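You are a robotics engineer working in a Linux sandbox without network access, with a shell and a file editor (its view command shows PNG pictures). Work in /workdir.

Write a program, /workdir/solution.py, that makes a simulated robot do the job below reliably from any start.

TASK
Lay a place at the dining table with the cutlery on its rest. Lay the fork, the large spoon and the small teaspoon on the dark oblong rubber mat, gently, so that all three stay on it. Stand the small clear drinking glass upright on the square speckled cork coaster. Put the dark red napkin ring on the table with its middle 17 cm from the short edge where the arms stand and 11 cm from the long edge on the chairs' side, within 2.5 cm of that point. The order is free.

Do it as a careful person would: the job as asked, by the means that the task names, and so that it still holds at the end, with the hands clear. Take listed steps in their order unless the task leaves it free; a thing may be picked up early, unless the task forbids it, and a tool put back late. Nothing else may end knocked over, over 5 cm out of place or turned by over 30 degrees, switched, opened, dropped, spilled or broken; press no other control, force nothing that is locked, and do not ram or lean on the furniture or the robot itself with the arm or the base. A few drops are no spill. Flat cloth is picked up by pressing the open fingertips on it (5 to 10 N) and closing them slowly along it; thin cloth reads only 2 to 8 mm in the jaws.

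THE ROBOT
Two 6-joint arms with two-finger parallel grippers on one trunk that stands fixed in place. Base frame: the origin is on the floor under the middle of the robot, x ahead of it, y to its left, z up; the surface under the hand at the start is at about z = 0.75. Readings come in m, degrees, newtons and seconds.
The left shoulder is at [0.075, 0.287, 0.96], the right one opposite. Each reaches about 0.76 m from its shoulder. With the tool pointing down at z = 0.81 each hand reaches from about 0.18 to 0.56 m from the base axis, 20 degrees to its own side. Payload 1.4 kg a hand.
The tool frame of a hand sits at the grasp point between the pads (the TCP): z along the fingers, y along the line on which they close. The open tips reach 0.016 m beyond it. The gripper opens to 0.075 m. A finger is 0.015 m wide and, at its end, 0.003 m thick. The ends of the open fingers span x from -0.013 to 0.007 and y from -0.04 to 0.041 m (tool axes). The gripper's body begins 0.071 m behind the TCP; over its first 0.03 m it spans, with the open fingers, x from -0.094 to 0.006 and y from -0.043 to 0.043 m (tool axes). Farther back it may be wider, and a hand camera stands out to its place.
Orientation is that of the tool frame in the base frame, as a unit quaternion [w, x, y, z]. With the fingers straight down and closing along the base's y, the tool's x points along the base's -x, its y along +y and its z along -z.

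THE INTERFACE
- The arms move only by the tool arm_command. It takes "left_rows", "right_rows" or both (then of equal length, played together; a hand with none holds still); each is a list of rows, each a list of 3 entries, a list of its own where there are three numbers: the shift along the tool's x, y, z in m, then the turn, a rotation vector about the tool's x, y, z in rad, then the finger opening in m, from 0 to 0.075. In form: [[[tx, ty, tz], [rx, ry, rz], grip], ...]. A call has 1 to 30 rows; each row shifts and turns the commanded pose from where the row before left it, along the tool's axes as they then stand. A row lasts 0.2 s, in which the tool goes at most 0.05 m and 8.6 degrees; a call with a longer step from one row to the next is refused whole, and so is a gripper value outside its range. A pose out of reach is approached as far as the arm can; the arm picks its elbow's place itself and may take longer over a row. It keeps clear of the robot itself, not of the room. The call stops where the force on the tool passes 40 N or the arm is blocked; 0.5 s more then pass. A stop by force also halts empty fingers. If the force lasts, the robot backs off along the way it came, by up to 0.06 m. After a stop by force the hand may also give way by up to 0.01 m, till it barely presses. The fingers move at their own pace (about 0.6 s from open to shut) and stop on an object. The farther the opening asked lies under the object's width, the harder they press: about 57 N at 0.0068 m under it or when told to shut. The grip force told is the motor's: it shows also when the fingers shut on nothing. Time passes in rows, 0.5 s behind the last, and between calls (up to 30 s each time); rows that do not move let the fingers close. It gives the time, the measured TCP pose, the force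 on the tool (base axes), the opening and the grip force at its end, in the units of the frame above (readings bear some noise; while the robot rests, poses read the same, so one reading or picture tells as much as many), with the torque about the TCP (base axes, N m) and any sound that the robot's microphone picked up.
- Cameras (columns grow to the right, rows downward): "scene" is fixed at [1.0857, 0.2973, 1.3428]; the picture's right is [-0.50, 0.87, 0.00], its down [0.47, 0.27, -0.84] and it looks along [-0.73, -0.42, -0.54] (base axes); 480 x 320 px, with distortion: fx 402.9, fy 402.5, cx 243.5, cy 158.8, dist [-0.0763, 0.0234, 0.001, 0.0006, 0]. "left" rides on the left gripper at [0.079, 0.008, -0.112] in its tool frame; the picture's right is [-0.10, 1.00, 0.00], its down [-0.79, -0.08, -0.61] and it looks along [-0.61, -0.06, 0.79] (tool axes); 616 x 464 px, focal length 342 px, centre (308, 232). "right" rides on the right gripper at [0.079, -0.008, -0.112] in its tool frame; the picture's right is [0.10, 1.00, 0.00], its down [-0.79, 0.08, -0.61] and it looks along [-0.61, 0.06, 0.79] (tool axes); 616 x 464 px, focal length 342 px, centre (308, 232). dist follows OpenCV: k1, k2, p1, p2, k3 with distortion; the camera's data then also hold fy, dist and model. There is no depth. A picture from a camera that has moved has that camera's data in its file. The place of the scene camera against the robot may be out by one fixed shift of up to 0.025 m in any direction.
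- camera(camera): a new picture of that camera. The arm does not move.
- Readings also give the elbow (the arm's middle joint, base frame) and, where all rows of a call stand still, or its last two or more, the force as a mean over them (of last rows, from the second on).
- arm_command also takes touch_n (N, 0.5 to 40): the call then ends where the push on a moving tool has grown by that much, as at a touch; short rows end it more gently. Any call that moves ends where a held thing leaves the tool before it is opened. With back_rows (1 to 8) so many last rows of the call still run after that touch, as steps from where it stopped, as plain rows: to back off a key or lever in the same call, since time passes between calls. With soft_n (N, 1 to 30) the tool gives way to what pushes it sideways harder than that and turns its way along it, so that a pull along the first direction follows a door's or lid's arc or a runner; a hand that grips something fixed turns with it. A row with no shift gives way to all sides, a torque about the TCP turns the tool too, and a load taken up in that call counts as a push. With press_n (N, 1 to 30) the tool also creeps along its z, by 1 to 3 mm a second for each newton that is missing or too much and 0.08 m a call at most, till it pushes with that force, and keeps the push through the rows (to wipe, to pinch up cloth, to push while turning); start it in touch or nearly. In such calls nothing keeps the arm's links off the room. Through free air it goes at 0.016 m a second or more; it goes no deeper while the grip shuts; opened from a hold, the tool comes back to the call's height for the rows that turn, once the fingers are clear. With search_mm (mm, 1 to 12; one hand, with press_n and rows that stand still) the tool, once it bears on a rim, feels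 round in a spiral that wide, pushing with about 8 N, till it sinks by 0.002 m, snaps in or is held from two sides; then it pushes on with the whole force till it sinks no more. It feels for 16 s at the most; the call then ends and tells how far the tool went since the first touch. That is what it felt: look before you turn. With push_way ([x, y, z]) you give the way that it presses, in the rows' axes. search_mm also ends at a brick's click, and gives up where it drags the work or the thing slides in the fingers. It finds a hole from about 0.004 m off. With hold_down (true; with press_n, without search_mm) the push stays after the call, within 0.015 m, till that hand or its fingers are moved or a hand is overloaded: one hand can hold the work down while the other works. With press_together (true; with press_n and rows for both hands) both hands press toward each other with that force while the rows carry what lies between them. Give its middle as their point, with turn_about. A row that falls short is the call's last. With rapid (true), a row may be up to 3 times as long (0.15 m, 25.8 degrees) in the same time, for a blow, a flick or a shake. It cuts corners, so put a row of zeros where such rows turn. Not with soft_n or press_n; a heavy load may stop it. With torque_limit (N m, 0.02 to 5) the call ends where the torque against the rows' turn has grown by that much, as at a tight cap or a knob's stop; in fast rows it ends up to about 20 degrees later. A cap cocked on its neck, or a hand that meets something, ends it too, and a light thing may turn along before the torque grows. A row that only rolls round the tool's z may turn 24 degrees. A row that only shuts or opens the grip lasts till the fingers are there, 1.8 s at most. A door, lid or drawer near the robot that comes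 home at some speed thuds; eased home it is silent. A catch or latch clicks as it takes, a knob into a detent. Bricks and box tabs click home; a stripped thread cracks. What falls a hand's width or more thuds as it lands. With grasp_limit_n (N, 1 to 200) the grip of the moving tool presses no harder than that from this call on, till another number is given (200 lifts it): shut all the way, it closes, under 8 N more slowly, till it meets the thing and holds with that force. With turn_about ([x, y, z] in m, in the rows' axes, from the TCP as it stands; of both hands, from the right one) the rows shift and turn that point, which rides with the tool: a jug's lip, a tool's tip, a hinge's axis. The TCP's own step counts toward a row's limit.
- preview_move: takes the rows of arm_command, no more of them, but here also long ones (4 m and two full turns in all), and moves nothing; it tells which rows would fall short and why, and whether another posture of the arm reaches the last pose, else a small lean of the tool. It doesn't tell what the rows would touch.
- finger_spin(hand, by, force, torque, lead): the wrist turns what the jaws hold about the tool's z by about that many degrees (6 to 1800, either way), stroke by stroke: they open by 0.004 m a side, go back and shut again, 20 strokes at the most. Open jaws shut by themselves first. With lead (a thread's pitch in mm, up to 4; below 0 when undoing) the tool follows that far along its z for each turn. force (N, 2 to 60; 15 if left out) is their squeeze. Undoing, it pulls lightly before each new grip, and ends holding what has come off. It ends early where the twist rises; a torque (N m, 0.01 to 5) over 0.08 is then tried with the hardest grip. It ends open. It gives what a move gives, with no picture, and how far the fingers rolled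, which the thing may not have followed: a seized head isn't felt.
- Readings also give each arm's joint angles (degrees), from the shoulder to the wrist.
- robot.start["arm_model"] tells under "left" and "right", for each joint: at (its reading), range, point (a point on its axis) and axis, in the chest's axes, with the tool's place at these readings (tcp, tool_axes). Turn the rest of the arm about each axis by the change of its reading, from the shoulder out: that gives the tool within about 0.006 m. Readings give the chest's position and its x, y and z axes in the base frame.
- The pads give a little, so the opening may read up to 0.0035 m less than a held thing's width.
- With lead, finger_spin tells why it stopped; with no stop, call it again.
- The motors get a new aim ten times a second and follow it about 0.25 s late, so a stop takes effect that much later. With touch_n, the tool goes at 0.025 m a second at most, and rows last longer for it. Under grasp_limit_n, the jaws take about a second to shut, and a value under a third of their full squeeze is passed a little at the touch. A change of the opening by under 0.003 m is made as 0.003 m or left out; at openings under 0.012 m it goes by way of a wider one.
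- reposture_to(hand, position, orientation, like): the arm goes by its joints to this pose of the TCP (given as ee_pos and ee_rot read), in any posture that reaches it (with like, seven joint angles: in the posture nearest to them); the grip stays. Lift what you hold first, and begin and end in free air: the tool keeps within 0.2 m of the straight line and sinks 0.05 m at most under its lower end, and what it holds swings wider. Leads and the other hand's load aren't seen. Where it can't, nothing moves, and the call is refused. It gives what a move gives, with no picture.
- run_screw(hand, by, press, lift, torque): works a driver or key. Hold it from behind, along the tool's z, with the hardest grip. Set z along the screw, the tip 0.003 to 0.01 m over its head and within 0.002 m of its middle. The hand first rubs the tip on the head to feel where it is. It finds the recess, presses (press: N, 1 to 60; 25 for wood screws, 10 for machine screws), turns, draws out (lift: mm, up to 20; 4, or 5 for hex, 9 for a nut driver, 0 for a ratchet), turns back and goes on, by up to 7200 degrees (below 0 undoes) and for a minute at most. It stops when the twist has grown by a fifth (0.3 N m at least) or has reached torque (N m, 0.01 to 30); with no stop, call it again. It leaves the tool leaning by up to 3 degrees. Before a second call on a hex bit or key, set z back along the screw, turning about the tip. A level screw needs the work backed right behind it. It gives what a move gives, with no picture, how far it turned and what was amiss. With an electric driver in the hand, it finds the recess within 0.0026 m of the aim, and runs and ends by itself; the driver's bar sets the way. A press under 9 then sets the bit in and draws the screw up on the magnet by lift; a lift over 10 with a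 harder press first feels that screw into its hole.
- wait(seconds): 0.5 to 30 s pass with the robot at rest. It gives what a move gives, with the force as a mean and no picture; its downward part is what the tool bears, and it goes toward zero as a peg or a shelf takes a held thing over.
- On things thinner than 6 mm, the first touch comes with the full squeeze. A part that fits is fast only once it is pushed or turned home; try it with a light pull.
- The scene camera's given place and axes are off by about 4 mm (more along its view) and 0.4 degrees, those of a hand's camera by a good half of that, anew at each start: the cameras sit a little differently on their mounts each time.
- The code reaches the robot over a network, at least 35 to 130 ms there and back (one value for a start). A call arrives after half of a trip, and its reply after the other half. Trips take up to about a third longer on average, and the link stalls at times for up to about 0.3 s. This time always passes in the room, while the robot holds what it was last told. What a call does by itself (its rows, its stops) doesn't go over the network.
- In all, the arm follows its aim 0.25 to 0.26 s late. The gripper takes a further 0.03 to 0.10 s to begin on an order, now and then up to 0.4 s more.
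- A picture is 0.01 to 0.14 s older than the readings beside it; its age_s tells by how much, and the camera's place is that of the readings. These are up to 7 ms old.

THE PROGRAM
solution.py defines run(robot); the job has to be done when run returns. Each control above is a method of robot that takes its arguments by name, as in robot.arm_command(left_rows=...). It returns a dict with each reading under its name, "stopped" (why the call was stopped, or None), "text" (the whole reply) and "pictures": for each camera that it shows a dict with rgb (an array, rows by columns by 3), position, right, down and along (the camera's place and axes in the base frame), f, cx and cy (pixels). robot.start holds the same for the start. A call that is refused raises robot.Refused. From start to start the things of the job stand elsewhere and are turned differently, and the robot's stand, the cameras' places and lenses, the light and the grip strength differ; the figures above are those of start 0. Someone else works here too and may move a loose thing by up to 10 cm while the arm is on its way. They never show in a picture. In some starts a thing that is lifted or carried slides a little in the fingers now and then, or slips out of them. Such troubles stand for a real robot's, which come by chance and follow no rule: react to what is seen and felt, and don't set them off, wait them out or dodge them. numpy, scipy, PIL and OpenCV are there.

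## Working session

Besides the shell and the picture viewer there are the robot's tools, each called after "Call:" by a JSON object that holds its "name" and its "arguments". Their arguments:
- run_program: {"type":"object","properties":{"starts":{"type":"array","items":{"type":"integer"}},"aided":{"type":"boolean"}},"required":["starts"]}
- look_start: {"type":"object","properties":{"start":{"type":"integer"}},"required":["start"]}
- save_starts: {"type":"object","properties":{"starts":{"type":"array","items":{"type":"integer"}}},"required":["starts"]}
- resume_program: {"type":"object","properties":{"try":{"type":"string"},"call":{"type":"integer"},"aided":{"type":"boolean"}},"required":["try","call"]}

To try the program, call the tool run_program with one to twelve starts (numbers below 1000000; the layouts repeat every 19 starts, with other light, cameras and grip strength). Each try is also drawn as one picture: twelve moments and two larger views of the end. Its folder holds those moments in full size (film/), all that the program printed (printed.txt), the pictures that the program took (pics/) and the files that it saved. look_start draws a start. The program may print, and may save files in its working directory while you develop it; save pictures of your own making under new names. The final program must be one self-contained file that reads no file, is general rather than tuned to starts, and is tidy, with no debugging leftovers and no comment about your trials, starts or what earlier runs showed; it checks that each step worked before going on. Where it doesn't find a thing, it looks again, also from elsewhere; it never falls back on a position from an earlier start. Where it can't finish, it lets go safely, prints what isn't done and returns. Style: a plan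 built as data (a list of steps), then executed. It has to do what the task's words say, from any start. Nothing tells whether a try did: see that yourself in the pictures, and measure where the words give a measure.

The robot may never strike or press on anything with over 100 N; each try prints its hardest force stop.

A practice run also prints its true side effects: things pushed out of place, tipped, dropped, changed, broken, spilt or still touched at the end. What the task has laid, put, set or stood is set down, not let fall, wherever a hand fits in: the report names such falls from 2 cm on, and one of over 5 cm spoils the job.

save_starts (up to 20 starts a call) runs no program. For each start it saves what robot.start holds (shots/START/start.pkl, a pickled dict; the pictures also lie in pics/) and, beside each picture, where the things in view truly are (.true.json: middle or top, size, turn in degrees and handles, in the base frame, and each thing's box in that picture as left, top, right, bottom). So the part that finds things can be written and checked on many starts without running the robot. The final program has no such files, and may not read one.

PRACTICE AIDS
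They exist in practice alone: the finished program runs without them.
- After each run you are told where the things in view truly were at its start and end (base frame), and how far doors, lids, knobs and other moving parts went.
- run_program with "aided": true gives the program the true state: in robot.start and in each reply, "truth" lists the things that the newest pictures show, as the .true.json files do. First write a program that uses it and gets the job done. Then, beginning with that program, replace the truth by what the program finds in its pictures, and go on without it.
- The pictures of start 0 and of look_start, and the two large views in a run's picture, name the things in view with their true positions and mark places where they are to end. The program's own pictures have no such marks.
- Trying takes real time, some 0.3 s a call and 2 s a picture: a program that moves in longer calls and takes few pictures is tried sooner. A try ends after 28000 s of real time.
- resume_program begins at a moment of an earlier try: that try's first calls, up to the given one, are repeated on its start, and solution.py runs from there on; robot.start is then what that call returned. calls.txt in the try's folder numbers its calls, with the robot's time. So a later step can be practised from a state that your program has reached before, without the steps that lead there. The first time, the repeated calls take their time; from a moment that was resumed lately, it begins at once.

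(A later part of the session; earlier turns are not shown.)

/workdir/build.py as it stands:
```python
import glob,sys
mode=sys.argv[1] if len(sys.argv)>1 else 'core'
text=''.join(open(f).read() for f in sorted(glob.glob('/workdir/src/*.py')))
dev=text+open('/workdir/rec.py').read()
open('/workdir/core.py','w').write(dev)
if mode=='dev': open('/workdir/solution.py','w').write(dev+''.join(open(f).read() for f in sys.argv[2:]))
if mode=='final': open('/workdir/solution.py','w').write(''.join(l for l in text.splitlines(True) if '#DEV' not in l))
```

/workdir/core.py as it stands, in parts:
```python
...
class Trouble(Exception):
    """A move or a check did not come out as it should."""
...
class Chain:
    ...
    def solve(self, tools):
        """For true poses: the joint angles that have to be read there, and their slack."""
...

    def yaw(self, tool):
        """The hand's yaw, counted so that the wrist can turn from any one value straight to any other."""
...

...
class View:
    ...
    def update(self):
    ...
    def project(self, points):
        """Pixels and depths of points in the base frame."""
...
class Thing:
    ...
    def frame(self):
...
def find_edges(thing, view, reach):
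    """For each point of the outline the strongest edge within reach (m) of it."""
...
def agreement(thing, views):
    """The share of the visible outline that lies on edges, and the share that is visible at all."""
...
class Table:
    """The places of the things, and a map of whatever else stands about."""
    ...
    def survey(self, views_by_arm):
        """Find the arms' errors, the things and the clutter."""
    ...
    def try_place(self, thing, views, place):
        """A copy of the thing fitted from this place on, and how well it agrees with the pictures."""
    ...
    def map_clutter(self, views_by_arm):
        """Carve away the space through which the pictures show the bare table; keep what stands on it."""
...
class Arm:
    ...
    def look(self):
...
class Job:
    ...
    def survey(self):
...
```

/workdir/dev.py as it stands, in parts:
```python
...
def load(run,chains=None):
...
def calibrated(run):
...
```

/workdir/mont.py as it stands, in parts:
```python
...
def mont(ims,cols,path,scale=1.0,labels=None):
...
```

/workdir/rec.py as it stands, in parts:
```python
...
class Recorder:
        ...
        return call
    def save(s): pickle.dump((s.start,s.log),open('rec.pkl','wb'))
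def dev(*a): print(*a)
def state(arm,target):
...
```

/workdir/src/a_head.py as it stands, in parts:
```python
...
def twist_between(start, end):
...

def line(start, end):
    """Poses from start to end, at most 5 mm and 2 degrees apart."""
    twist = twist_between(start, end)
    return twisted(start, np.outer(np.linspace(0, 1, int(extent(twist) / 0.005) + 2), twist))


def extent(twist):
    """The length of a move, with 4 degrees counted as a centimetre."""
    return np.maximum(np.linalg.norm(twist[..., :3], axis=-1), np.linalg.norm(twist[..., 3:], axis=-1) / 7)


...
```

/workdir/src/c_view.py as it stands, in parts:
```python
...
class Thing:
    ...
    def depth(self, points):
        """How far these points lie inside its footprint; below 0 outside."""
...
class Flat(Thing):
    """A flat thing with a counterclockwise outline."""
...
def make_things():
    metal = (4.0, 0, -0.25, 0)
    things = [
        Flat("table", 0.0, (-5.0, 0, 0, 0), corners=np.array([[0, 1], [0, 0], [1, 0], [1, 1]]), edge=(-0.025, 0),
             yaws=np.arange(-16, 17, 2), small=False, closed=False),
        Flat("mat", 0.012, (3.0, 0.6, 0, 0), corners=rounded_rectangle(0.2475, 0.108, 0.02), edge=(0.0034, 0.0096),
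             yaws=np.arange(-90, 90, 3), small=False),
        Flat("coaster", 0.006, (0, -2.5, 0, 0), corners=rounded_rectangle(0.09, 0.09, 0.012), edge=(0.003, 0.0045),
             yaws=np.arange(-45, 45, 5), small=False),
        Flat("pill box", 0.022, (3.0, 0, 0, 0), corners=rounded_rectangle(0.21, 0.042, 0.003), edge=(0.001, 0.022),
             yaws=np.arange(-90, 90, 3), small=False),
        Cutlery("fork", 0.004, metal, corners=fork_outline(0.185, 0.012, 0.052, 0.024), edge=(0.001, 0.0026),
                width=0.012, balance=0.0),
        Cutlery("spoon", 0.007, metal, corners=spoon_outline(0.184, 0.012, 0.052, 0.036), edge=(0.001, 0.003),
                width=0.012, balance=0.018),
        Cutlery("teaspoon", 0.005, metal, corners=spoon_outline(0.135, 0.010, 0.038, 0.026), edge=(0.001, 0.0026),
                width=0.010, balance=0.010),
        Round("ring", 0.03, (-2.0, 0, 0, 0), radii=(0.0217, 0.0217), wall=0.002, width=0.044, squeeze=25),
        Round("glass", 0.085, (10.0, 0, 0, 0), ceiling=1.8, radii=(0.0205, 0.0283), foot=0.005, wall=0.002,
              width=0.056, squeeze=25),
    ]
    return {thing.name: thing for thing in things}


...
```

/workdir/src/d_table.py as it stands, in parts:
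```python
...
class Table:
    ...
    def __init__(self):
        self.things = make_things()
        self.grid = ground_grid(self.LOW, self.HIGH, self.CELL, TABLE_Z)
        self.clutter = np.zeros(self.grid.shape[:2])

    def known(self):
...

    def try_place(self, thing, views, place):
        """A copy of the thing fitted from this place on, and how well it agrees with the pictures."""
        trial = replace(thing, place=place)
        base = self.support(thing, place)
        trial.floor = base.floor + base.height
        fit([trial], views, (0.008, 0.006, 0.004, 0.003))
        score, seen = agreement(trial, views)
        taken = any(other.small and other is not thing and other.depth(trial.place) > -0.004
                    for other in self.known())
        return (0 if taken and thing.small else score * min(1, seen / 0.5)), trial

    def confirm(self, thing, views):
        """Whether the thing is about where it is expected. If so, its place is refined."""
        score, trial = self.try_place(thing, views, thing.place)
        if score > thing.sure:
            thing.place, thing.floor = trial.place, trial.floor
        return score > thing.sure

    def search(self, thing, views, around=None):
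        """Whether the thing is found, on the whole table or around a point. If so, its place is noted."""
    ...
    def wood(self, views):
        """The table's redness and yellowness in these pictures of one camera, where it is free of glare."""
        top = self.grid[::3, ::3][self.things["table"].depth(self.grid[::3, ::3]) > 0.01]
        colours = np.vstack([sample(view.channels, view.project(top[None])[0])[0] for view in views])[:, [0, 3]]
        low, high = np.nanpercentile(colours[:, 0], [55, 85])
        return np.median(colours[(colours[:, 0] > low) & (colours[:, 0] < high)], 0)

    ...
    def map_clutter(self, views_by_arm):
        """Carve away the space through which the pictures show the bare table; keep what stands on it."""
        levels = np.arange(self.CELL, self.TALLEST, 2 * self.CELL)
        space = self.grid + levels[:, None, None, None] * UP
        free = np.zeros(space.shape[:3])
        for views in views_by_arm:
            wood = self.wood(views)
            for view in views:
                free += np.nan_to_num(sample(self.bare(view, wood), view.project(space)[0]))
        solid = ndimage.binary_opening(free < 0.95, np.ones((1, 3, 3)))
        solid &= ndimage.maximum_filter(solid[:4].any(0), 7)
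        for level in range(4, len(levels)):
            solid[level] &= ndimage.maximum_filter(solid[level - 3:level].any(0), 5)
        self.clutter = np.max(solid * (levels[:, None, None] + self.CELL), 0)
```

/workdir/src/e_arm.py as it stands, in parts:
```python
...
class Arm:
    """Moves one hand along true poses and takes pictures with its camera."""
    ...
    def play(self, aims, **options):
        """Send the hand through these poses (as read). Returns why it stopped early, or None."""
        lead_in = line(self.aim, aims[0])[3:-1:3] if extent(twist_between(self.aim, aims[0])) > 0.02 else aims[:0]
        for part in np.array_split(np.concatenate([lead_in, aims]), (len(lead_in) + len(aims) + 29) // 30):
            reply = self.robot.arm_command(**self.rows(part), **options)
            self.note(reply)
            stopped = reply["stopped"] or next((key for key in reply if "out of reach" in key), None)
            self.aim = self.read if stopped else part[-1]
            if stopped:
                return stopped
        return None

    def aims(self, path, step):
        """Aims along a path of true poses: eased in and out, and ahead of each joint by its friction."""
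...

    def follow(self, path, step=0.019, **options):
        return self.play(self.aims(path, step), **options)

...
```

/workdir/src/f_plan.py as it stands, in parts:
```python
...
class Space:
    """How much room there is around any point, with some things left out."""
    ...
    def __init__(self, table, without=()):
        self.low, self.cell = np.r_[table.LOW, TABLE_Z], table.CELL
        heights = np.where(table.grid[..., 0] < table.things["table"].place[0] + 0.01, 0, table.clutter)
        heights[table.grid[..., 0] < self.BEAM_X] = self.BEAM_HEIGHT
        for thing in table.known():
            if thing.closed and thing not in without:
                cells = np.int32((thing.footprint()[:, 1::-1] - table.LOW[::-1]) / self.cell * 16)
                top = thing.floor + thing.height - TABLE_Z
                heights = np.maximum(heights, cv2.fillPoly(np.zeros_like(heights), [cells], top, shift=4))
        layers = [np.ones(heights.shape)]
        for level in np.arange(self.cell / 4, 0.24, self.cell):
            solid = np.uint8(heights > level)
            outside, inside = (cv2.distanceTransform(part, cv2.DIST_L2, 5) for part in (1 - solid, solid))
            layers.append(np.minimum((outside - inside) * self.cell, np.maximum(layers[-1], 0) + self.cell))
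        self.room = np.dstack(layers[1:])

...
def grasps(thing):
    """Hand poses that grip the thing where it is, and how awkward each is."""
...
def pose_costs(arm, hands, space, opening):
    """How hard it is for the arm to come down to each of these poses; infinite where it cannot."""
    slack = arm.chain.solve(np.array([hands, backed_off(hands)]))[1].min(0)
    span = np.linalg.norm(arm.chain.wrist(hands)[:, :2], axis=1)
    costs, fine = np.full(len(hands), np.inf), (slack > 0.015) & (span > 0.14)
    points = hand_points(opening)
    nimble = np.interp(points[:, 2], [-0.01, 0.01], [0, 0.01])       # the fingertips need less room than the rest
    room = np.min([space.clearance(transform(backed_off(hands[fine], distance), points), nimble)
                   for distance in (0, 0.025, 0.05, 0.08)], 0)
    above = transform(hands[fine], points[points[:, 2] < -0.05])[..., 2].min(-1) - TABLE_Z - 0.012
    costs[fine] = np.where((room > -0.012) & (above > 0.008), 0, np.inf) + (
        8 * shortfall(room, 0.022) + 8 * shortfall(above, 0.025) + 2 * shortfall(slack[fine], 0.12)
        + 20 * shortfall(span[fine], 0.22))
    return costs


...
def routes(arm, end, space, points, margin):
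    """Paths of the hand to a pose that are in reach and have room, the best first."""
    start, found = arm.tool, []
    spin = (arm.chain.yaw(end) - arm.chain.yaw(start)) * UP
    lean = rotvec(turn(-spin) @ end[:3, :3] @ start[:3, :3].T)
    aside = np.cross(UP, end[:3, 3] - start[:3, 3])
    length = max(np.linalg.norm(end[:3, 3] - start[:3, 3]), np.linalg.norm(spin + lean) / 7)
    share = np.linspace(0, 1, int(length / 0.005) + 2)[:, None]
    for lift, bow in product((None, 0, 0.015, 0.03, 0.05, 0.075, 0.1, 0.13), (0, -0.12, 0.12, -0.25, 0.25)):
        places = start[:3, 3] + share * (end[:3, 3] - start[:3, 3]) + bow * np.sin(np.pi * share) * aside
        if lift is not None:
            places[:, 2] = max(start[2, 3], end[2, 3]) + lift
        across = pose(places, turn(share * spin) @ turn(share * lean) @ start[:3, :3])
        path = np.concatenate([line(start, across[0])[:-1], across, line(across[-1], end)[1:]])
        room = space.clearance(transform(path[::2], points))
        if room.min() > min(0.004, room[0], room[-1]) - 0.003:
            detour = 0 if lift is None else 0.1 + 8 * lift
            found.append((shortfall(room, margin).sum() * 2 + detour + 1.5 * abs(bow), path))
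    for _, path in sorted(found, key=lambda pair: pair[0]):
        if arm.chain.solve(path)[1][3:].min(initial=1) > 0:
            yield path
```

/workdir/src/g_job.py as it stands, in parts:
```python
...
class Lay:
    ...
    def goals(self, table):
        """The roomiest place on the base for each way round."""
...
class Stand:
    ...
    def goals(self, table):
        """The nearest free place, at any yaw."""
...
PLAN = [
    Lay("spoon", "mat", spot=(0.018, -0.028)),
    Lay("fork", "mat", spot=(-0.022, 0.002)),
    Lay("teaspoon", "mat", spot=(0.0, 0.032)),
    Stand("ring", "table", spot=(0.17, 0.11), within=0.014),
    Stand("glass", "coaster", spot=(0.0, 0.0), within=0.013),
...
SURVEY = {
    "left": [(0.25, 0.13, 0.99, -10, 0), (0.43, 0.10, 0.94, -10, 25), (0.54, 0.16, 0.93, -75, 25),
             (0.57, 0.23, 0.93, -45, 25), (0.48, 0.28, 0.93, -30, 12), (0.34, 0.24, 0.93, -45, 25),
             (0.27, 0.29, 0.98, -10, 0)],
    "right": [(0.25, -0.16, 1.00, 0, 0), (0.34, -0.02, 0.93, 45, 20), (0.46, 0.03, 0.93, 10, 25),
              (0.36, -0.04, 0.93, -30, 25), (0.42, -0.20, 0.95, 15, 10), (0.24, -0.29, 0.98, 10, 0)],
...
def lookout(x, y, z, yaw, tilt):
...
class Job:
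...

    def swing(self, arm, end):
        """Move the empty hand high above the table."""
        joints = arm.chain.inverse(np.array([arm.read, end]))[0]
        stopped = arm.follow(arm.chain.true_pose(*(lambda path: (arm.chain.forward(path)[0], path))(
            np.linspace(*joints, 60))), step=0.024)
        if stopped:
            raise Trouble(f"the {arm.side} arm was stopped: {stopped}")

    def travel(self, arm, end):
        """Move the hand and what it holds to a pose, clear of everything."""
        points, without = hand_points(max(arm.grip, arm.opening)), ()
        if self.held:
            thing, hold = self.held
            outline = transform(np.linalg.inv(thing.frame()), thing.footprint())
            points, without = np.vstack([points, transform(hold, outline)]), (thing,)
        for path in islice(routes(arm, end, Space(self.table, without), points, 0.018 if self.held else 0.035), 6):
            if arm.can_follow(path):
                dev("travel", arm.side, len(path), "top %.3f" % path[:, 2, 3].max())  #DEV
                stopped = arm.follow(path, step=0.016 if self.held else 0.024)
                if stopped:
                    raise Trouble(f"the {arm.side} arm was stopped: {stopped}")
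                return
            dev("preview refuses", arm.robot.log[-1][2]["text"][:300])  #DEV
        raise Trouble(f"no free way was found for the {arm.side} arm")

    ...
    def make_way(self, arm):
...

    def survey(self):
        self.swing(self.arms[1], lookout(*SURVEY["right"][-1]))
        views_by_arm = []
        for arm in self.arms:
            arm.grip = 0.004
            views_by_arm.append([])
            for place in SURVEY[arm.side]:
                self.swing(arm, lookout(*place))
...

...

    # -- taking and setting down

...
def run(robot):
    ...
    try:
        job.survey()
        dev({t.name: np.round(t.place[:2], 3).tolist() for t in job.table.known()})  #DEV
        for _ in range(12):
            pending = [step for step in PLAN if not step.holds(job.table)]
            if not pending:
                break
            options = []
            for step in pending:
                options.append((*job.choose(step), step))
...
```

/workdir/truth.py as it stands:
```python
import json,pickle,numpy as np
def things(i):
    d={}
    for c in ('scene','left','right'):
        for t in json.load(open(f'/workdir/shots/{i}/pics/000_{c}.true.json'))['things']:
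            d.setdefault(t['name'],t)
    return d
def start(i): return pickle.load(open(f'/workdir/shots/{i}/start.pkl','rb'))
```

Call:
{"name": "run_program", "arguments": {"starts": [19]}}

```text
start 19: the program crashed; ended at 9 s after 8 calls; force stops 0; side effects: none; picture: runs/007_start19/film.png
truly, at the start (base frame, m): table fork middle [0.4, -0.12, 0.752], turned -180.0 degrees; drip mat middle [0.42, -0.02, 0.756], turned 90.0 degrees; table spoon middle [0.4, -0.18, 0.753], turned 180.0 degrees; teaspoon middle [0.45, 0.08, 0.752], turned 180.0 degrees; napkin ring middle [0.412, 0.16, 0.765], turned 121.0 degrees; left table setting top [0.57, -0.13, 0.75], turned 90.0 degrees; juice glass middle [0.673, 0.066, 0.793], turned -29.0 degrees; coaster middle [0.305, 0.144, 0.753], turned 134.0 degrees; vitamin tablet middle [0.32, 0.28, 0.757], turned 0.0 degrees; vitamin tablet middle [0.3, 0.28, 0.757], turned 0.0 degrees; vitamin tablet middle [0.34, 0.28, 0.757], turned 0.0 degrees; vitamin dish middle [0.32, 0.28, 0.757], turned 0.0 degrees; mon lid middle [0.39, 0.376, 0.772], turned to -0.0 degrees (shut 0.0, open 110.0); tue lid middle [0.42, 0.376, 0.772], turned to -0.0 degrees (shut 0.0, open 110.0); wed lid middle [0.45, 0.376, 0.772], turned to -0.0 degrees (shut 0.0, open 110.0); salt shaker middle [0.6, 0.25, 0.792], turned 0.0 degrees
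truly, at the end (base frame, m): table fork middle [0.4, -0.12, 0.752], turned -180.0 degrees; drip mat middle [0.42, -0.02, 0.756], turned 90.0 degrees; table spoon middle [0.4, -0.18, 0.753], turned 180.0 degrees; teaspoon middle [0.45, 0.08, 0.752], turned 180.0 degrees; napkin ring middle [0.412, 0.16, 0.765], turned 121.0 degrees; left table setting top [0.57, -0.13, 0.75], turned 90.0 degrees; juice glass middle [0.673, 0.066, 0.793], turned -29.0 degrees; coaster middle [0.305, 0.144, 0.753], turned 134.0 degrees; salt shaker middle [0.6, 0.25, 0.792], turned 0.0 degrees; vitamin tablet middle [0.34, 0.28, 0.757], turned 0.0 degrees; vitamin tablet middle [0.32, 0.28, 0.757], turned 0.0 degrees; vitamin dish middle [0.32, 0.28, 0.757], turned 0.0 degrees; vitamin tablet middle [0.3, 0.28, 0.757], turned 0.0 degrees; pepper shaker middle [0.66, 0.25, 0.792], turned 0.0 degrees; tue lid middle [0.42, 0.376, 0.772], turned to -0.0 degrees (shut 0.0, open 110.0); wed lid middle [0.45, 0.376, 0.772], turned to -0.0 degrees (shut 0.0, open 110.0)
truly, parts that move: mon lid turns from 0 (shut) to 110 (open) degrees: -0 at the start, -0 to -0 on the way, -0 at the end; tue lid turns from 0 (shut) to 110 (open) degrees: -0 at the start, -0 to -0 on the way, -0 at the end; wed lid turns from 0 (shut) to 110 (open) degrees: -0 at the start, -0 to -0 on the way, -0 at the end; thu lid turns from 0 (shut) to 110 (open) degrees: -0 at the start, -0 to -0 on the way, -0 at the end
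Traceback (most recent call last):
  File "solution.py", line 1097, in run
    job.survey()
    ~~~~~~~~~~^^
  File "solution.py", line 994, in survey
    self.swing(arm, lookout(*place))
    ~~~~~~~~~~^^^^^^^^^^^^^^^^^^^^^^
  File "solution.py", line 953, in swing
    stopped = arm.follow(arm.chain.true_pose(*(lambda path: (arm.chain.forward(path)[0], path))(
  File "solution.py", line 718, in follow
    return self.play(self.aims(path, step), **options)
           ~~~~~~~~~^^^^^^^^^^^^^^^^^^^^^^^^^^^^^^^^^^
  File "solution.py", line 695, in play
    reply = self.robot.arm_command(**self.rows(part), **options)
  File "solution.py", line 1125, in call
    try: r=getattr(s.r,name)(**k)
           ~~~~~~~~~~~~~~~~~^^^^^
Refused: row 3 steps farther than a row can; nothing moved
```

```bash
cd /workdir && python3 - <<'EOF'
s=open('src/e_arm.py').read()
a=s.index("        lead_in = line(");b=s.index("            reply = self.robot.arm_command")
s=s[:a]+'''        starts = np.concatenate([self.aim[None], aims[:-1]])
        counts = np.int32(np.abs(twist_between(starts, aims)).reshape(-1, 2, 3).__pow__(2).sum(-1) ** 0.5 @ [0, 0]) 
'''*0+'''        aims = np.concatenate([line(start, end, 0.02)[1:] for start, end in zip([self.aim, *aims], aims)])
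        for part in np.array_split(aims, (len(aims) + 29) // 30):
'''+s[b:]
s=s.replace("step=0.019","step=0.018")
open('src/e_arm.py','w').write(s)
s=open('src/a_head.py').read()
s=s.replace('''def line(start, end):
    """Poses from start to end, at most 5 mm and 2 degrees apart."""''','''def line(start, end, step=0.005):
    """Poses from start to end, at most step apart."""''').replace("int(extent(twist) / 0.005)","int(extent(twist) / step)")
s=s.replace('''    """The length of a move, with 4 degrees counted as a centimetre."""
    return np.maximum(np.linalg.norm(twist[..., :3], axis=-1), np.linalg.norm(twist[..., 3:], axis=-1) / 7)''','''    """The length of a move, with a degree counted as 4 mm."""
    return np.maximum(np.linalg.norm(twist[..., :3], axis=-1), np.linalg.norm(twist[..., 3:], axis=-1) * 0.23)''')
open('src/a_head.py','w').write(s)
s=open('src/e_arm.py').read().replace("line(start, end, 0.02)[1:]","line(start, end, 0.034)[1:]").replace("step=0.018","step=0.026")
open('src/e_arm.py','w').write(s)
s=open('src/g_job.py').read().replace("step=0.024)","step=0.026)").replace("0.016 if self.held else 0.024","0.018 if self.held else 0.026")
open('src/g_job.py','w').write(s)
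s=open('src/f_plan.py').read().replace("length = max(np.linalg.norm(end[:3, 3] - start[:3, 3]), np.linalg.norm(spin + lean) / 7)","length = extent(np.r_[end[:3, 3] - start[:3, 3], spin + lean])")
open('src/f_plan.py','w').write(s)
EOF
python3 build.py dev; cat > t21.py <<'EOF'
from dev import *
tb,views,n=calibrated('006_start19');start,_=pickle.load(open('runs/006_start19/rec.pkl','rb'));by=[[v for v in views if v.side==s] for s in ('left','right')];tb.map_clutter(by)
class R: pass
R.start=start;arm=Arm(R,'left');arm.chain=by[0][0].chain;t=tb.things['teaspoon']
m=tb.things['mat']
for k,d in (('spoon',(-.018,-.026)),('fork',(.022,.004))): tb.things[k].place=np.r_[m.place[:2]+d,m.place[2]+np.pi];tb.things[k].floor=.762
h,c=grasps(t);sp=Space(tb,(t,));pc=pose_costs(arm,h,sp,0.032);g=PLAN[2].goals(tb);print((g[:,:2,3]-m.place[:2])*1000)
e=g[0]@np.linalg.inv(t.frame())@h;e1=g[1]@np.linalg.inv(t.frame())@h;s2=Space(tb,(t,m))
for i in np.argsort(c+pc)[:8]: print(np.round([c[i],pc[i],pose_costs(arm,e[i:i+1],s2,0.022)[0],pose_costs(arm,e1[i:i+1],s2,0.022)[0]],2).tolist(),np.degrees([arm.chain.yaw(h[i]),np.arcsin(-h[i][2,0]),h[i][2,1]]),np.degrees(arm.chain.solve(np.array([h[i],e[i],e1[i]]))[1]))
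EOF
python3 t21.py
```

```text
[[ -1.4  32. ]
 [-41.4  30.8]]
[0.0, 0.0, inf, 4.23] [-0.8  0.   0. ] [ 18.4 -20.3  24. ]
[0.1, 0.0, inf, 4.23] [-0.8  8.   0. ] [ 26.  -22.7  29.6]
[0.36, 0.0, inf, 4.23] [-0.8  0.   0. ] [ 15.2 -19.2  21.8]
[0.36, 0.0, inf, 4.23] [-0.8  0.   0. ] [ 21.2 -21.3  26.1]
[0.41, 0.0, inf, 4.23] [-0.8 16.   0. ] [ 32.2 -25.5  34.5]
[0.46, 0.0, inf, 4.23] [-0.8  8.   0. ] [ 28.1 -23.7  31.3]
[0.46, 0.0, inf, 4.23] [-0.8  8.   0. ] [ 23.6 -21.7  27.8]
[0.56, 0.0, inf, 4.23] [-0.8  0.  -6. ] [ 21.4 -18.3  27.5]
```

Call:
{"name": "run_program", "arguments": {"starts": [19]}}

```text
start 19: the program ran to its end; ended at 88 s after 56 calls; force stops 0; side effects: table spoon is still touched; picture: runs/008_start19/film.png
truly, at the start (base frame, m): table fork middle [0.4, -0.12, 0.752], turned -180.0 degrees; drip mat middle [0.42, -0.02, 0.756], turned 90.0 degrees; table spoon middle [0.4, -0.18, 0.753], turned 180.0 degrees; teaspoon middle [0.45, 0.08, 0.752], turned 180.0 degrees; napkin ring middle [0.412, 0.16, 0.765], turned 121.0 degrees; left table setting top [0.57, -0.13, 0.75], turned 90.0 degrees; juice glass middle [0.673, 0.066, 0.793], turned -29.0 degrees; coaster middle [0.305, 0.144, 0.753], turned 134.0 degrees; vitamin tablet middle [0.32, 0.28, 0.757], turned 0.0 degrees; vitamin tablet middle [0.3, 0.28, 0.757], turned 0.0 degrees; vitamin tablet middle [0.34, 0.28, 0.757], turned 0.0 degrees; vitamin dish middle [0.32, 0.28, 0.757], turned 0.0 degrees; mon lid middle [0.39, 0.376, 0.772], turned to -0.0 degrees (shut 0.0, open 110.0); tue lid middle [0.42, 0.376, 0.772], turned to -0.0 degrees (shut 0.0, open 110.0); wed lid middle [0.45, 0.376, 0.772], turned to -0.0 degrees (shut 0.0, open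 110.0); salt shaker middle [0.6, 0.25, 0.792], turned 0.0 degrees
truly, at the end (base frame, m): table fork middle [0.4, -0.12, 0.752], turned -180.0 degrees; drip mat middle [0.42, -0.02, 0.756], turned 90.0 degrees; table spoon middle [0.403, -0.05, 0.787], turned -180.0 degrees; teaspoon middle [0.45, 0.08, 0.752], turned 180.0 degrees; napkin ring middle [0.412, 0.16, 0.765], turned 121.0 degrees; left table setting top [0.57, -0.13, 0.75], turned 90.0 degrees; juice glass middle [0.673, 0.066, 0.793], turned -29.0 degrees; coaster middle [0.305, 0.144, 0.753], turned 134.0 degrees; vitamin tablet middle [0.3, 0.28, 0.757], turned 0.0 degrees; vitamin tablet middle [0.32, 0.28, 0.757], turned 0.0 degrees; vitamin dish middle [0.32, 0.28, 0.757], turned 0.0 degrees; vitamin tablet middle [0.34, 0.28, 0.757], turned 0.0 degrees; mon lid middle [0.39, 0.376, 0.772], turned to -0.0 degrees (shut 0.0, open 110.0); tue lid middle [0.42, 0.376, 0.772], turned to -0.0 degrees (shut 0.0, open 110.0); wed lid middle [0.45, 0.376, 0.772], turned to -0.0 degrees (shut 0.0, open 110.0); thu lid middle [0.48, 0.376, 0.772], turned to -0.0 degrees (shut 0.0, open 110.0)
truly, parts that move: mon lid turns from 0 (shut) to 110 (open) degrees: -0 at the start, -0 to -0 on the way, -0 at the end; tue lid turns from 0 (shut) to 110 (open) degrees: -0 at the start, -0 to -0 on the way, -0 at the end; wed lid turns from 0 (shut) to 110 (open) degrees: -0 at the start, -0 to -0 on the way, -0 at the end; thu lid turns from 0 (shut) to 110 (open) degrees: -0 at the start, -0 to -0 on the way, -0 at the end; sat lid turns from 0 (shut) to 110 (open) degrees: -0 at the start, -0 to -0 on the way, -0 at the end; fri lid turns from 0 (shut) to 110 (open) degrees: -0 at the start, -0 to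 -0 on the way, -0 at the end; sun lid turns from 0 (shut) to 110 (open) degrees: -0 at the start, -0 to -0 on the way, -0 at the end
{'table': [0.24, -0.308], 'mat': [0.419, -0.024], 'coaster': [0.308, 0.142], 'pill box': [0.488, 0.373], 'fork': [0.397, -0.124], 'spoon': [0.396, -0.184], 'teaspoon': [0.452, 0.075], 'ring': [0.416, 0.156], 'glass': [0.675, 0.056]}
choose spoon ['1.9', '0.0']
== spoon right  yaw -1 tilt 0
travel right 49 top 0.981
find spoon 0.99 0.92/0.86 [-2.2  0.9 -0.4]
near d[-1.3, 0.3, 0.3] r[0.2, 0.0, -0.0] F[3, 0, 0] w34.2
settled d[-1.3, 0.3, 0.3] r[0.2, 0.0, -0.0] F[3, 0, 0] w34.2
down None d[-1.9, -0.6, -0.3] r[0.0, 0.3, -0.1] F[-4, -1, 4] w34.2
shut d[-1.9, -1.4, -0.3] r[-0.2, 0.1, -0.1] F[-1, -1, 4] w11.3
lifted None d[-2.4, -2.7, 25.1] r[-0.4, 0.5, -0.1] F[0, 0, -2] w11.3
travel right 30 top 0.800
find mat 0.54 0.71/0.39 [-3.9  1.   0. ]
Not done: the mat is not where it was
```

```bash
cd /workdir && cat > pics.py <<'EOF'
from dev import *
# pics.py RUN FIRST [LAST] [scale] [cols]
run=sys.argv[1];start,ch,views,n=load(run);a=int(sys.argv[2]);b=int(sys.argv[3]) if len(sys.argv)>3 else 999
vs=views[a:b];mont([v.rgb for v in vs],int(sys.argv[5]) if len(sys.argv)>5 else 4,'v/a.png',float(sys.argv[4]) if len(sys.argv)>4 else 0.7,[f'{a+i} c{v.call}' for i,v in enumerate(vs)])
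EOF
python3 pics.py 008_start19 13
```

```text
(no output)
```

View /workdir/v/a.png

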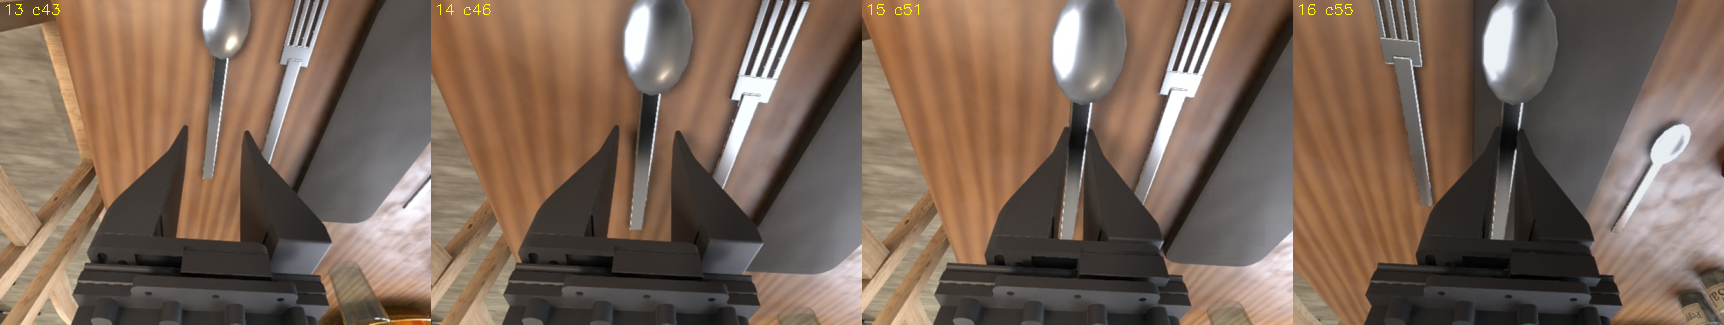

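```bash
cd /workdir && cat >> dev.py <<'EOF'
import os
def surveyed(run):
    """table after the survey (cached), all views"""
    f=f'/workdir/runs/{run}/cal.pkl'
    if not os.path.exists(f):
        start,ch,views,n=load(run);tb=Table();sv=views[:13];tb.survey([[v for v in sv if v.side==s] for s in ('left','right')])
        pickle.dump(({s:c.error for s,c in ch.items()},[v.wobble for v in sv],{k:t.place for k,t in tb.things.items()}),open(f,'wb'))
    tb,views,n=calibrated(run)
    for v in views: v.update()
    return tb,views,n
def show_edges(v,t,reach=0.004):
    im=v.rgb.copy();e=find_edges(t,v,reach);P=v.project(e['points'])[0]
    for p,nn,m,s,seen in zip(P,e['normals'],e['miss'],e['strength'],e['seen']):
        if seen:
            cv2.circle(im,tuple(np.int32(p*16)),16,(0,0,255),-1,cv2.LINE_AA,4);cv2.circle(im,tuple(np.int32((p+nn*m)*16)),16,(int(255*(1-s)),int(255*s),0),-1,cv2.LINE_AA,4)
    return im
EOF
python3 - <<'EOF'
import sys;sys.path.insert(0,'/workdir')
from dev import *
tb,views,n=surveyed('008_start19');ims=[]
for i in (13,15,16):
    s,t=tb.try_place(tb.things['mat'],[views[i]],tb.things['mat'].place);print(s,agreement(t,[views[i]]),(t.place-tb.things['mat'].place)*1000);ims.append(show_edges(views[i],t))
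mont(ims,3,'v/a.png',1)
EOF
```

```text
0.734525523015431 (np.float64(0.734525523015431), np.float64(0.525)) [-4.3 -1.2 -2.5]
0.43862439990043645 (np.float64(0.5482804998755455), np.float64(0.4)) [-5.5 -1.6 -7.1]
0.5369825214147568 (np.float64(0.7004119844540305), np.float64(0.38333333333333336)) [-3.9  1.   0.1]
```

View /workdir/v/a.png

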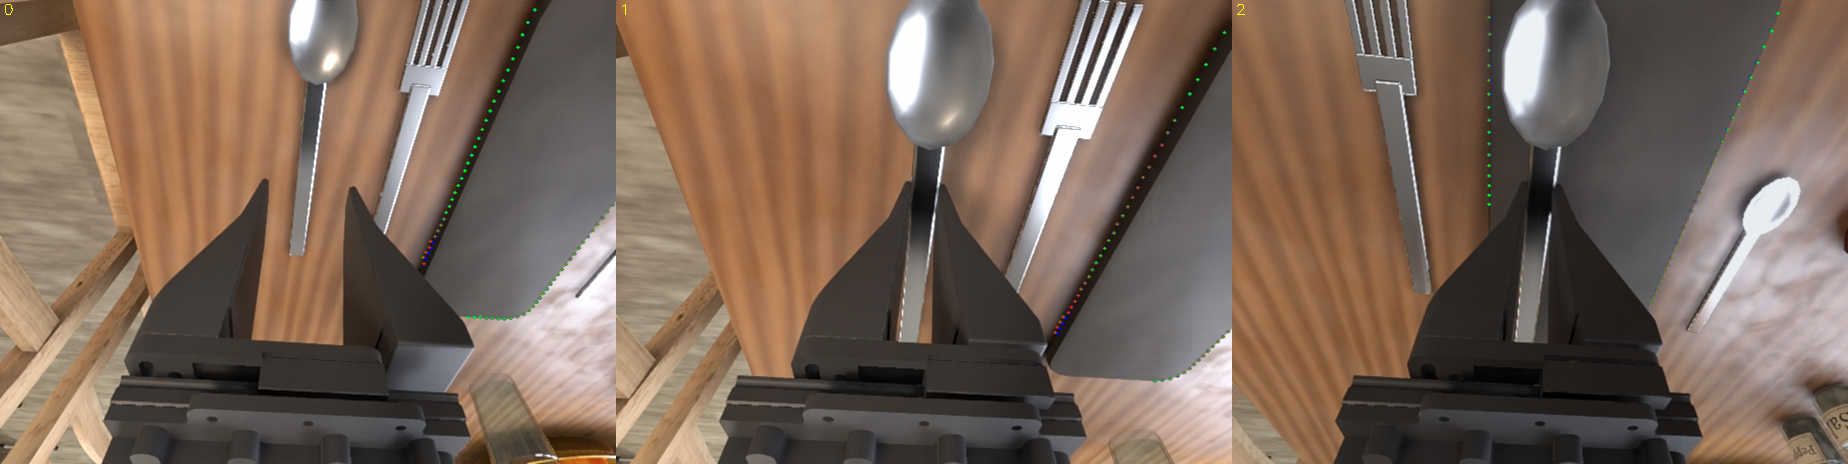

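```bash
cd /workdir && python3 - <<'EOF'
s=open('src/c_view.py').read()
s=s.replace('Flat("mat", 0.012, (3.0, 0.6, 0, 0)','Flat("mat", 0.012, (4.0, 1.2, 0, 0)')
open('src/c_view.py','w').write(s)
s=open('src/d_table.py').read()
s=s.replace("self.clutter = np.zeros(self.grid.shape[:2])","self.clutter = np.full(self.grid.shape[:2], self.TALLEST)")
s=s.replace("def try_place(self, thing, views, place):","def try_place(self, thing, views, place, enough=0.5):").replace("min(1, seen / 0.5)","min(1, seen / enough)")
s=s.replace("score, trial = self.try_place(thing, views, thing.place)\n","score, trial = self.try_place(thing, views, thing.place, enough=0.3)\n")
s=s.replace("""        self.clutter = np.max(solid * (levels[:, None, None] + self.CELL), 0)
""","""        self.clutter = np.max(solid * (levels[:, None, None] + self.CELL), 0)
        if self.things["table"].place is not None:
            self.clutter[self.grid[..., 0] < self.things["table"].place[0] + 0.01] = 0
""")
s=s.replace("""        top = self.grid[::3, ::3][self.things["table"].depth(self.grid[::3, ::3]) > 0.01]
""","""        top = self.grid[::3, ::3][self.things["mat"].depth(self.grid[::3, ::3]) > -0.16]
        top = top[self.things["mat"].depth(top) < -0.01]
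""")
open('src/d_table.py','w').write(s)
s=open('src/f_plan.py').read()
s=s.replace("""        heights = np.where(table.grid[..., 0] < table.things["table"].place[0] + 0.01, 0, table.clutter)
        heights[table.grid[..., 0] < self.BEAM_X] = self.BEAM_HEIGHT
""","""        heights = np.where(table.grid[..., 0] < self.BEAM_X, self.BEAM_HEIGHT, table.clutter)
""")
s=s.replace("nimble = np.interp(points[:, 2], [-0.01, 0.01], [0, 0.01])","nimble = np.interp(points[:, 2], [-0.02, 0.005], [0, 0.012])")
open('src/f_plan.py','w').write(s)
s=open('src/g_job.py').read()
a=s.index("    def swing(");b=s.index("    def travel(");s=s[:a]+s[b:]
a=s.index("    def survey(self)");b=s.index("    # -- taking and")
s=s[:a]+'''    def look_round(self, brief=False):
        """Pictures from each hand's lookouts; in brief, only from the first and the last."""
        views_by_arm = []
        for arm in self.arms:
            self.make_way(arm)
            arm.grip = 0.004
            views_by_arm.append([])
            for place in SURVEY[arm.side][::len(SURVEY[arm.side]) - 1 if brief else 1]:
                self.travel(arm, lookout(*place))
                views_by_arm[-1].append(arm.look())
        return views_by_arm

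    def survey(self):
        self.table.survey(self.look_round())
        dev({t.name: np.round(t.place[:2], 3).tolist() for t in self.table.known()})  #DEV

    def inspect(self):
        """Make sure that all is where it is thought to be; else survey the table anew."""
        views = sum(self.look_round(brief=True), [])
        things = [self.table.things[name] for name in ("mat", "coaster", *(step.thing for step in PLAN))]
        dev("inspect", ["%.2f" % self.table.try_place(t, views, t.place)[0] for t in things])  #DEV
        if not all(thing.place is not None and self.table.confirm(thing, views) for thing in things):
            self.survey()

    def find(self, thing, arm):
        """Look for a thing from where the hand is, and if need be with the other hand's camera too."""
        views = [arm.look()]
        dev("find", thing.name, "%.2f" % self.table.try_place(thing, views, thing.place, 0.3)[0], "%.2f/%.2f" % agreement(thing, views), np.round((self.table.try_place(thing, views, thing.place)[1].place - thing.place) * [1000, 1000, 57], 1))  #DEV
        if self.table.confirm(thing, views) or self.table.search(thing, views, thing.place):
            return
        views = [other.look() for other in self.arms if other is not arm]
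        if not self.table.search(thing, views, thing.place):
            raise Trouble(f"the {thing.name} is not where it was")

'''+s[b:]
s=s.replace('''        dev({t.name: np.round(t.place[:2], 3).tolist() for t in job.table.known()})  #DEV
''','').replace('''            if not pending:
                break
''','''            if not pending:
                job.inspect()
                break
''')
open('src/g_job.py','w').write(s)
EOF
python3 build.py dev; python3 t20.py | grep teasp
```

```text
   teaspoon left  cost 2.8 (0.6) yaw -1->-1 tilt 0 roll -12 [-41.  31.] 1.1s
   teaspoon left  cost 3.3 (0.6) yaw -1->-1 tilt 16 roll -12 [-41.  31.] 1.1s
   teaspoon left  cost 2.8 (0.6) yaw -1->-1 tilt 0 roll -12 [-42.  31.] 1.0s
   teaspoon left  cost 1.7 (0.1) yaw 9->0 tilt 16 roll 6 [-2. 32.] 1.0s
   teaspoon left  cost 0.5 (0.1) yaw -0->-1 tilt 16 roll 0 [-1. 32.] 1.0s
   teaspoon left  cost 0.6 (0.2) yaw 43->-1 tilt 16 roll 0 [ 2. 32.] 1.1s
```

Call:
{"name": "run_program", "arguments": {"starts": [19]}}

```text
start 19: the program ran to its end; ended at 303 s after 260 calls; force stops 0; side effects: none; picture: runs/009_start19/film.png
truly, at the start (base frame, m): table fork middle [0.4, -0.12, 0.752], turned -180.0 degrees; drip mat middle [0.42, -0.02, 0.756], turned 90.0 degrees; table spoon middle [0.4, -0.18, 0.753], turned 180.0 degrees; teaspoon middle [0.45, 0.08, 0.752], turned 180.0 degrees; napkin ring middle [0.412, 0.16, 0.765], turned 121.0 degrees; left table setting top [0.57, -0.13, 0.75], turned 90.0 degrees; juice glass middle [0.673, 0.066, 0.793], turned -29.0 degrees; coaster middle [0.305, 0.144, 0.753], turned 134.0 degrees; vitamin tablet middle [0.32, 0.28, 0.757], turned 0.0 degrees; vitamin tablet middle [0.3, 0.28,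 0.757], turned 0.0 degrees; vitamin tablet middle [0.34, 0.28, 0.757], turned 0.0 degrees; vitamin dish middle [0.32, 0.28, 0.757], turned 0.0 degrees; mon lid middle [0.39, 0.376, 0.772], turned to -0.0 degrees (shut 0.0, open 110.0); tue lid middle [0.42, 0.376, 0.772], turned to -0.0 degrees (shut 0.0, open 110.0); wed lid middle [0.45, 0.376, 0.772], turned to -0.0 degrees (shut 0.0, open 110.0); salt shaker middle [0.6, 0.25, 0.792], turned 0.0 degrees
truly, at the end (base frame, m): table fork middle [0.439, -0.019, 0.764], turned -180.0 degrees; drip mat middle [0.42, -0.02, 0.756], turned 90.0 degrees; table spoon middle [0.399, -0.049, 0.765], turned -180.0 degrees; teaspoon middle [0.381, 0.007, 0.764], turned 179.0 degrees; napkin ring middle [0.416, -0.198, 0.765], turned 120.0 degrees; left table setting top [0.57, -0.13, 0.75], turned 90.0 degrees; juice glass middle [0.3, 0.145, 0.799], turned -65.0 degrees; coaster middle [0.305, 0.144, 0.753], turned 134.0 degrees; vitamin tablet middle [0.3, 0.28, 0.757], turned 0.0 degrees; vitamin tablet middle [0.32, 0.28, 0.757], turned 0.0 degrees; vitamin dish middle [0.32, 0.28, 0.757], turned 0.0 degrees; vitamin tablet middle [0.34, 0.28, 0.757], turned 0.0 degrees; mon lid middle [0.39, 0.376, 0.772], turned to -0.0 degrees (shut 0.0, open 110.0); tue lid middle [0.42, 0.376, 0.772], turned to -0.0 degrees (shut 0.0, open 110.0); wed lid middle [0.45, 0.376, 0.772], turned to -0.0 degrees (shut 0.0, open 110.0); thu lid middle [0.48, 0.376, 0.772], turned to -0.0 degrees (shut 0.0, open 110.0)
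truly, parts that move: mon lid turns from 0 (shut) to 110 (open) degrees: -0 at the start, -0 to -0 on the way, -0 at the end; tue lid turns from 0 (shut) to 110 (open) degrees: -0 at the start, -0 to -0 on the way, -0 at the end; wed lid turns from 0 (shut) to 110 (open) degrees: -0 at the start, -0 to -0 on the way, -0 at the end; thu lid turns from 0 (shut) to 110 (open) degrees: -0 at the start, -0 to -0 on the way, -0 at the end; sat lid turns from 0 (shut) to 110 (open) degrees: -0 at the start, -0 to -0 on the way, -0 at the end; fri lid turns from 0 (shut) to 110 (open) degrees: -0 at the start, -0 to -0 on the way, -0 at the end; sun lid turns from 0 (shut) to 110 (open) degrees: -0 at the start, -0 to -0 on the way, -0 at the end
, 0.4, -1.4] r[0.2, 0.3, 0.0] F[4, -3, 3] w32.0
shut d[0.3, -0.5, -1.4] r[-0.2, 0.0, 0.0] F[5, -2, 3] w9.5
lifted None d[-0.5, 0.3, 21.7] r[0.0, 0.6, 0.1] F[4, -1, -2] w9.5
travel left 23 top 0.799
find mat 1.00 0.00/0.39 [-0.8 -7.2 -1.7]
near d[-0.9, 0.1, -0.5] r[0.0, 0.3, 0.0] F[4, -2, -1] w9.5
down None d[1.3, 0.2, 0.5] r[0.0, -0.0, 0.2] F[-2, 2, 3] w9.5
find teaspoon 0.99 0.98/1.00 [ 0.3 -0.9  0.3]
choose ring ['inf', '0.5']
== ring right  yaw 70 tilt 28
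travel left 69 top 0.980
travel right 100 top 0.983
find ring 0.77 0.72/1.00 [-1.3  2.7  0. ]
near d[0.0, -0.5, 3.9] r[0.1, -0.0, -0.1] F[-5, -7, 1] w66.2
settled d[1.0, 0.4, -0.7] r[-0.0, -0.1, 0.1] F[-3, -4, 1] w66.2
down None d[0.9, 1.1, 1.2] r[0.2, -0.1, 0.2] F[-3, -4, 1] w66.2
shut d[0.6, 1.2, 0.2] r[0.3, 0.0, 0.4] F[-1, -1, 1] w43.9
lifted None d[0.9, -0.4, 23.0] r[-0.2, 0.2, 0.2] F[1, 1, -2] w43.7
travel right 81 top 0.810
near d[0.0, 0.5, 0.9] r[0.0, -0.1, -0.1] F[-1, 0, 1] w43.7
down None d[-2.0, 0.4, -0.2] r[0.0, 0.1, -0.1] F[-1, -1, 3] w43.7
find ring 0.67 0.42/1.00 [ 0.2 -3.7  0. ]
choose glass ['1.6', 'inf']
== glass left  yaw -40 tilt 49
travel right 57 top 0.980
travel left 93 top 0.980
find glass 0.78 0.44/0.65 [-1.1 -2.2  0. ]
near d[-0.3, 2.8, 1.5] r[0.3, 0.1, 0.1] F[-9, 2, 0] w74.5
settled d[1.2, -0.4, 0.2] r[-0.2, -0.0, 0.2] F[-13, 4, 0] w74.5
down None d[-0.6, -0.9, 0.3] r[0.2, -0.1, -0.1] F[2, 0, 1] w74.5
shut d[-2.7, 0.1, -4.6] r[0.7, 0.2, -0.1] F[0, 0, 1] w57.2
lifted None d[-9.6, 2.8, 4.9] r[1.6, 2.7, -0.1] F[-9, 3, -3] w57.2
travel left 77 top 0.833
find coaster 0.75 0.81/0.70 [ 0.2  0.3 -1. ]
near d[-2.5, 2.2, -2.6] r[0.2, 0.5, 0.4] F[4, -1, -2] w56.5
down None d[-3.2, 0.5, -3.2] r[0.1, 0.8, -0.3] F[-1, 1, 4] w56.5
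find glass 0.83 0.41/0.71 [-3.9  6.4  0. ]
travel left 66 top 0.990
travel left 36 top 0.989
travel right 30 top 1.000
travel right 30 top 1.003
inspect ['0.85', '0.87', '0.91', '0.71', '0.95', '0.95', '0.58']
travel left 36 top 0.990
travel left 41 top 0.990
travel left 56 top 0.940
travel left 28 top 0.932
travel left 25 top 0.931
travel left 33 top 0.930
travel left 38 top 0.980
travel right 30 top 1.000
travel right 43 top 1.001
travel right 32 top 0.931
travel right 36 top 0.932
travel right 42 top 0.950
travel right 44 top 0.980
{'table': [0.239, -0.308], 'mat': [0.418, -0.025], 'coaster': [0.308, 0.142], 'pill box': [0.488, 0.373], 'fork': [0.438, -0.023], 'spoon': [0.397, -0.053], 'teaspoon': [0.38, 0.003], 'ring': [0.411, -0.202], 'glass': [0.302, 0.143]}
```

```bash
cd /workdir
sed -i "s/^def dev(\*a): print(\*a)/DEVLOG=[]\ndef dev(*a): DEVLOG.append(' '.join(map(str,a)))/; s/    def save(s): pickle.dump((s.start,s.log),open('rec.pkl','wb'))/    def save(s): pickle.dump((s.start,s.log),open('rec.pkl','wb')); open('dev.txt','w').write('\\\\n'.join(DEVLOG)+'\\\\n')/" rec.py && grep -n "dev\|save" rec.py; grep -v "^travel" runs/009_start19/printed.txt | head -34; python3 pics.py 009_start19 16 41 0.5 6
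```

```text
12:    def save(s): pickle.dump((s.start,s.log),open('rec.pkl','wb')); open('dev.txt','w').write('\n'.join(DEVLOG)+'\n')
14:def dev(*a): DEVLOG.append(' '.join(map(str,a)))
{'table': [0.239, -0.308], 'mat': [0.419, -0.024], 'coaster': [0.308, 0.142], 'pill box': [0.489, 0.373], 'fork': [0.397, -0.123], 'spoon': [0.396, -0.184], 'teaspoon': [0.451, 0.075], 'ring': [0.415, 0.156], 'glass': [0.675, 0.056]}
choose spoon ['1.8', '0.0']
== spoon right  yaw -1 tilt 0
find spoon 1.00 0.84/0.86 [-2.2  1.2 -0.4]
near d[-0.8, 0.4, 1.0] r[0.1, 0.0, -0.2] F[0, 0, 2] w34.2
settled d[-0.8, 0.4, 1.0] r[0.1, 0.0, -0.2] F[0, 0, 2] w34.2
down None d[-1.9, -0.9, -0.5] r[0.1, 0.0, -0.0] F[-1, -1, 5] w34.2
shut d[-1.7, -1.4, -0.7] r[-0.1, -0.1, -0.1] F[-2, -1, 5] w11.3
lifted None d[-3.4, -2.6, 24.4] r[-0.4, 0.5, -0.1] F[0, 0, -2] w11.3
find mat 0.99 1.00/0.39 [-3.7  0.8  0.1]
near d[-0.7, 0.1, 0.9] r[0.1, -0.1, -0.2] F[2, 0, 2] w11.3
down None d[-1.2, -0.4, 1.2] r[0.2, -0.1, -0.2] F[-6, -4, 3] w11.3
find spoon 0.99 0.97/0.88 [ 0.5 -1.4  0.2]
choose fork ['0.9', '0.0']
== fork right  yaw -1 tilt 0
find fork 1.00 1.00/0.72 [-0.2 -0.3 -0. ]
near d[-0.4, 0.3, 2.2] r[0.3, -0.2, 0.1] F[1, 2, 0] w34.4
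settled d[0.8, -0.1, -0.8] r[0.0, 0.0, -0.1] F[-5, -2, 1] w34.4
down None d[-1.8, -1.2, -0.4] r[-0.1, 0.0, 0.0] F[-1, 0, 4] w34.4
shut d[-1.8, -1.5, -0.4] r[-0.3, 0.2, 0.0] F[-1, -1, 4] w11.3
lifted None d[-2.8, -2.1, 24.7] r[-0.5, 0.6, 0.1] F[0, 0, -3] w11.3
find mat 0.97 0.99/0.40 [ 0.  1. -0.]
near d[-2.6, -1.8, -2.7] r[-0.5, 0.2, -0.1] F[-5, -4, -3] w11.3
down None d[1.7, -0.0, 1.0] r[0.3, -0.3, -0.2] F[-6, -4, 1] w11.3
find fork 0.97 0.95/0.72 [-1.2 -1.2  0.4]
choose teaspoon ['0.6', '1.2']
== teaspoon left  yaw -1 tilt 0
find teaspoon 1.00 0.23/1.00 [-1.6 -2.9 -0.3]
near d[2.3, 1.2, 2.7] r[-0.1, -0.4, 0.2] F[0, 1, 2] w32.2
settled d[-2.0, 0.7, 1.4] r[0.2, 0.3, 0.0] F[5, -2, -1] w32.2
down None d[0.1, 0.4, -1.4] r[0.2, 0.3, 0.0] F[4, -3, 3] w32.0
shut d[0.3, -0.5, -1.4] r[-0.2, 0.0, 0.0] F[5, -2, 3] w9.5
lifted None d[-0.5, 0.3, 21.7] r[0.0, 0.6, 0.1] F[4, -1, -2] w9.5
find mat 1.00 0.00/0.39 [-0.8 -7.2 -1.7]
```

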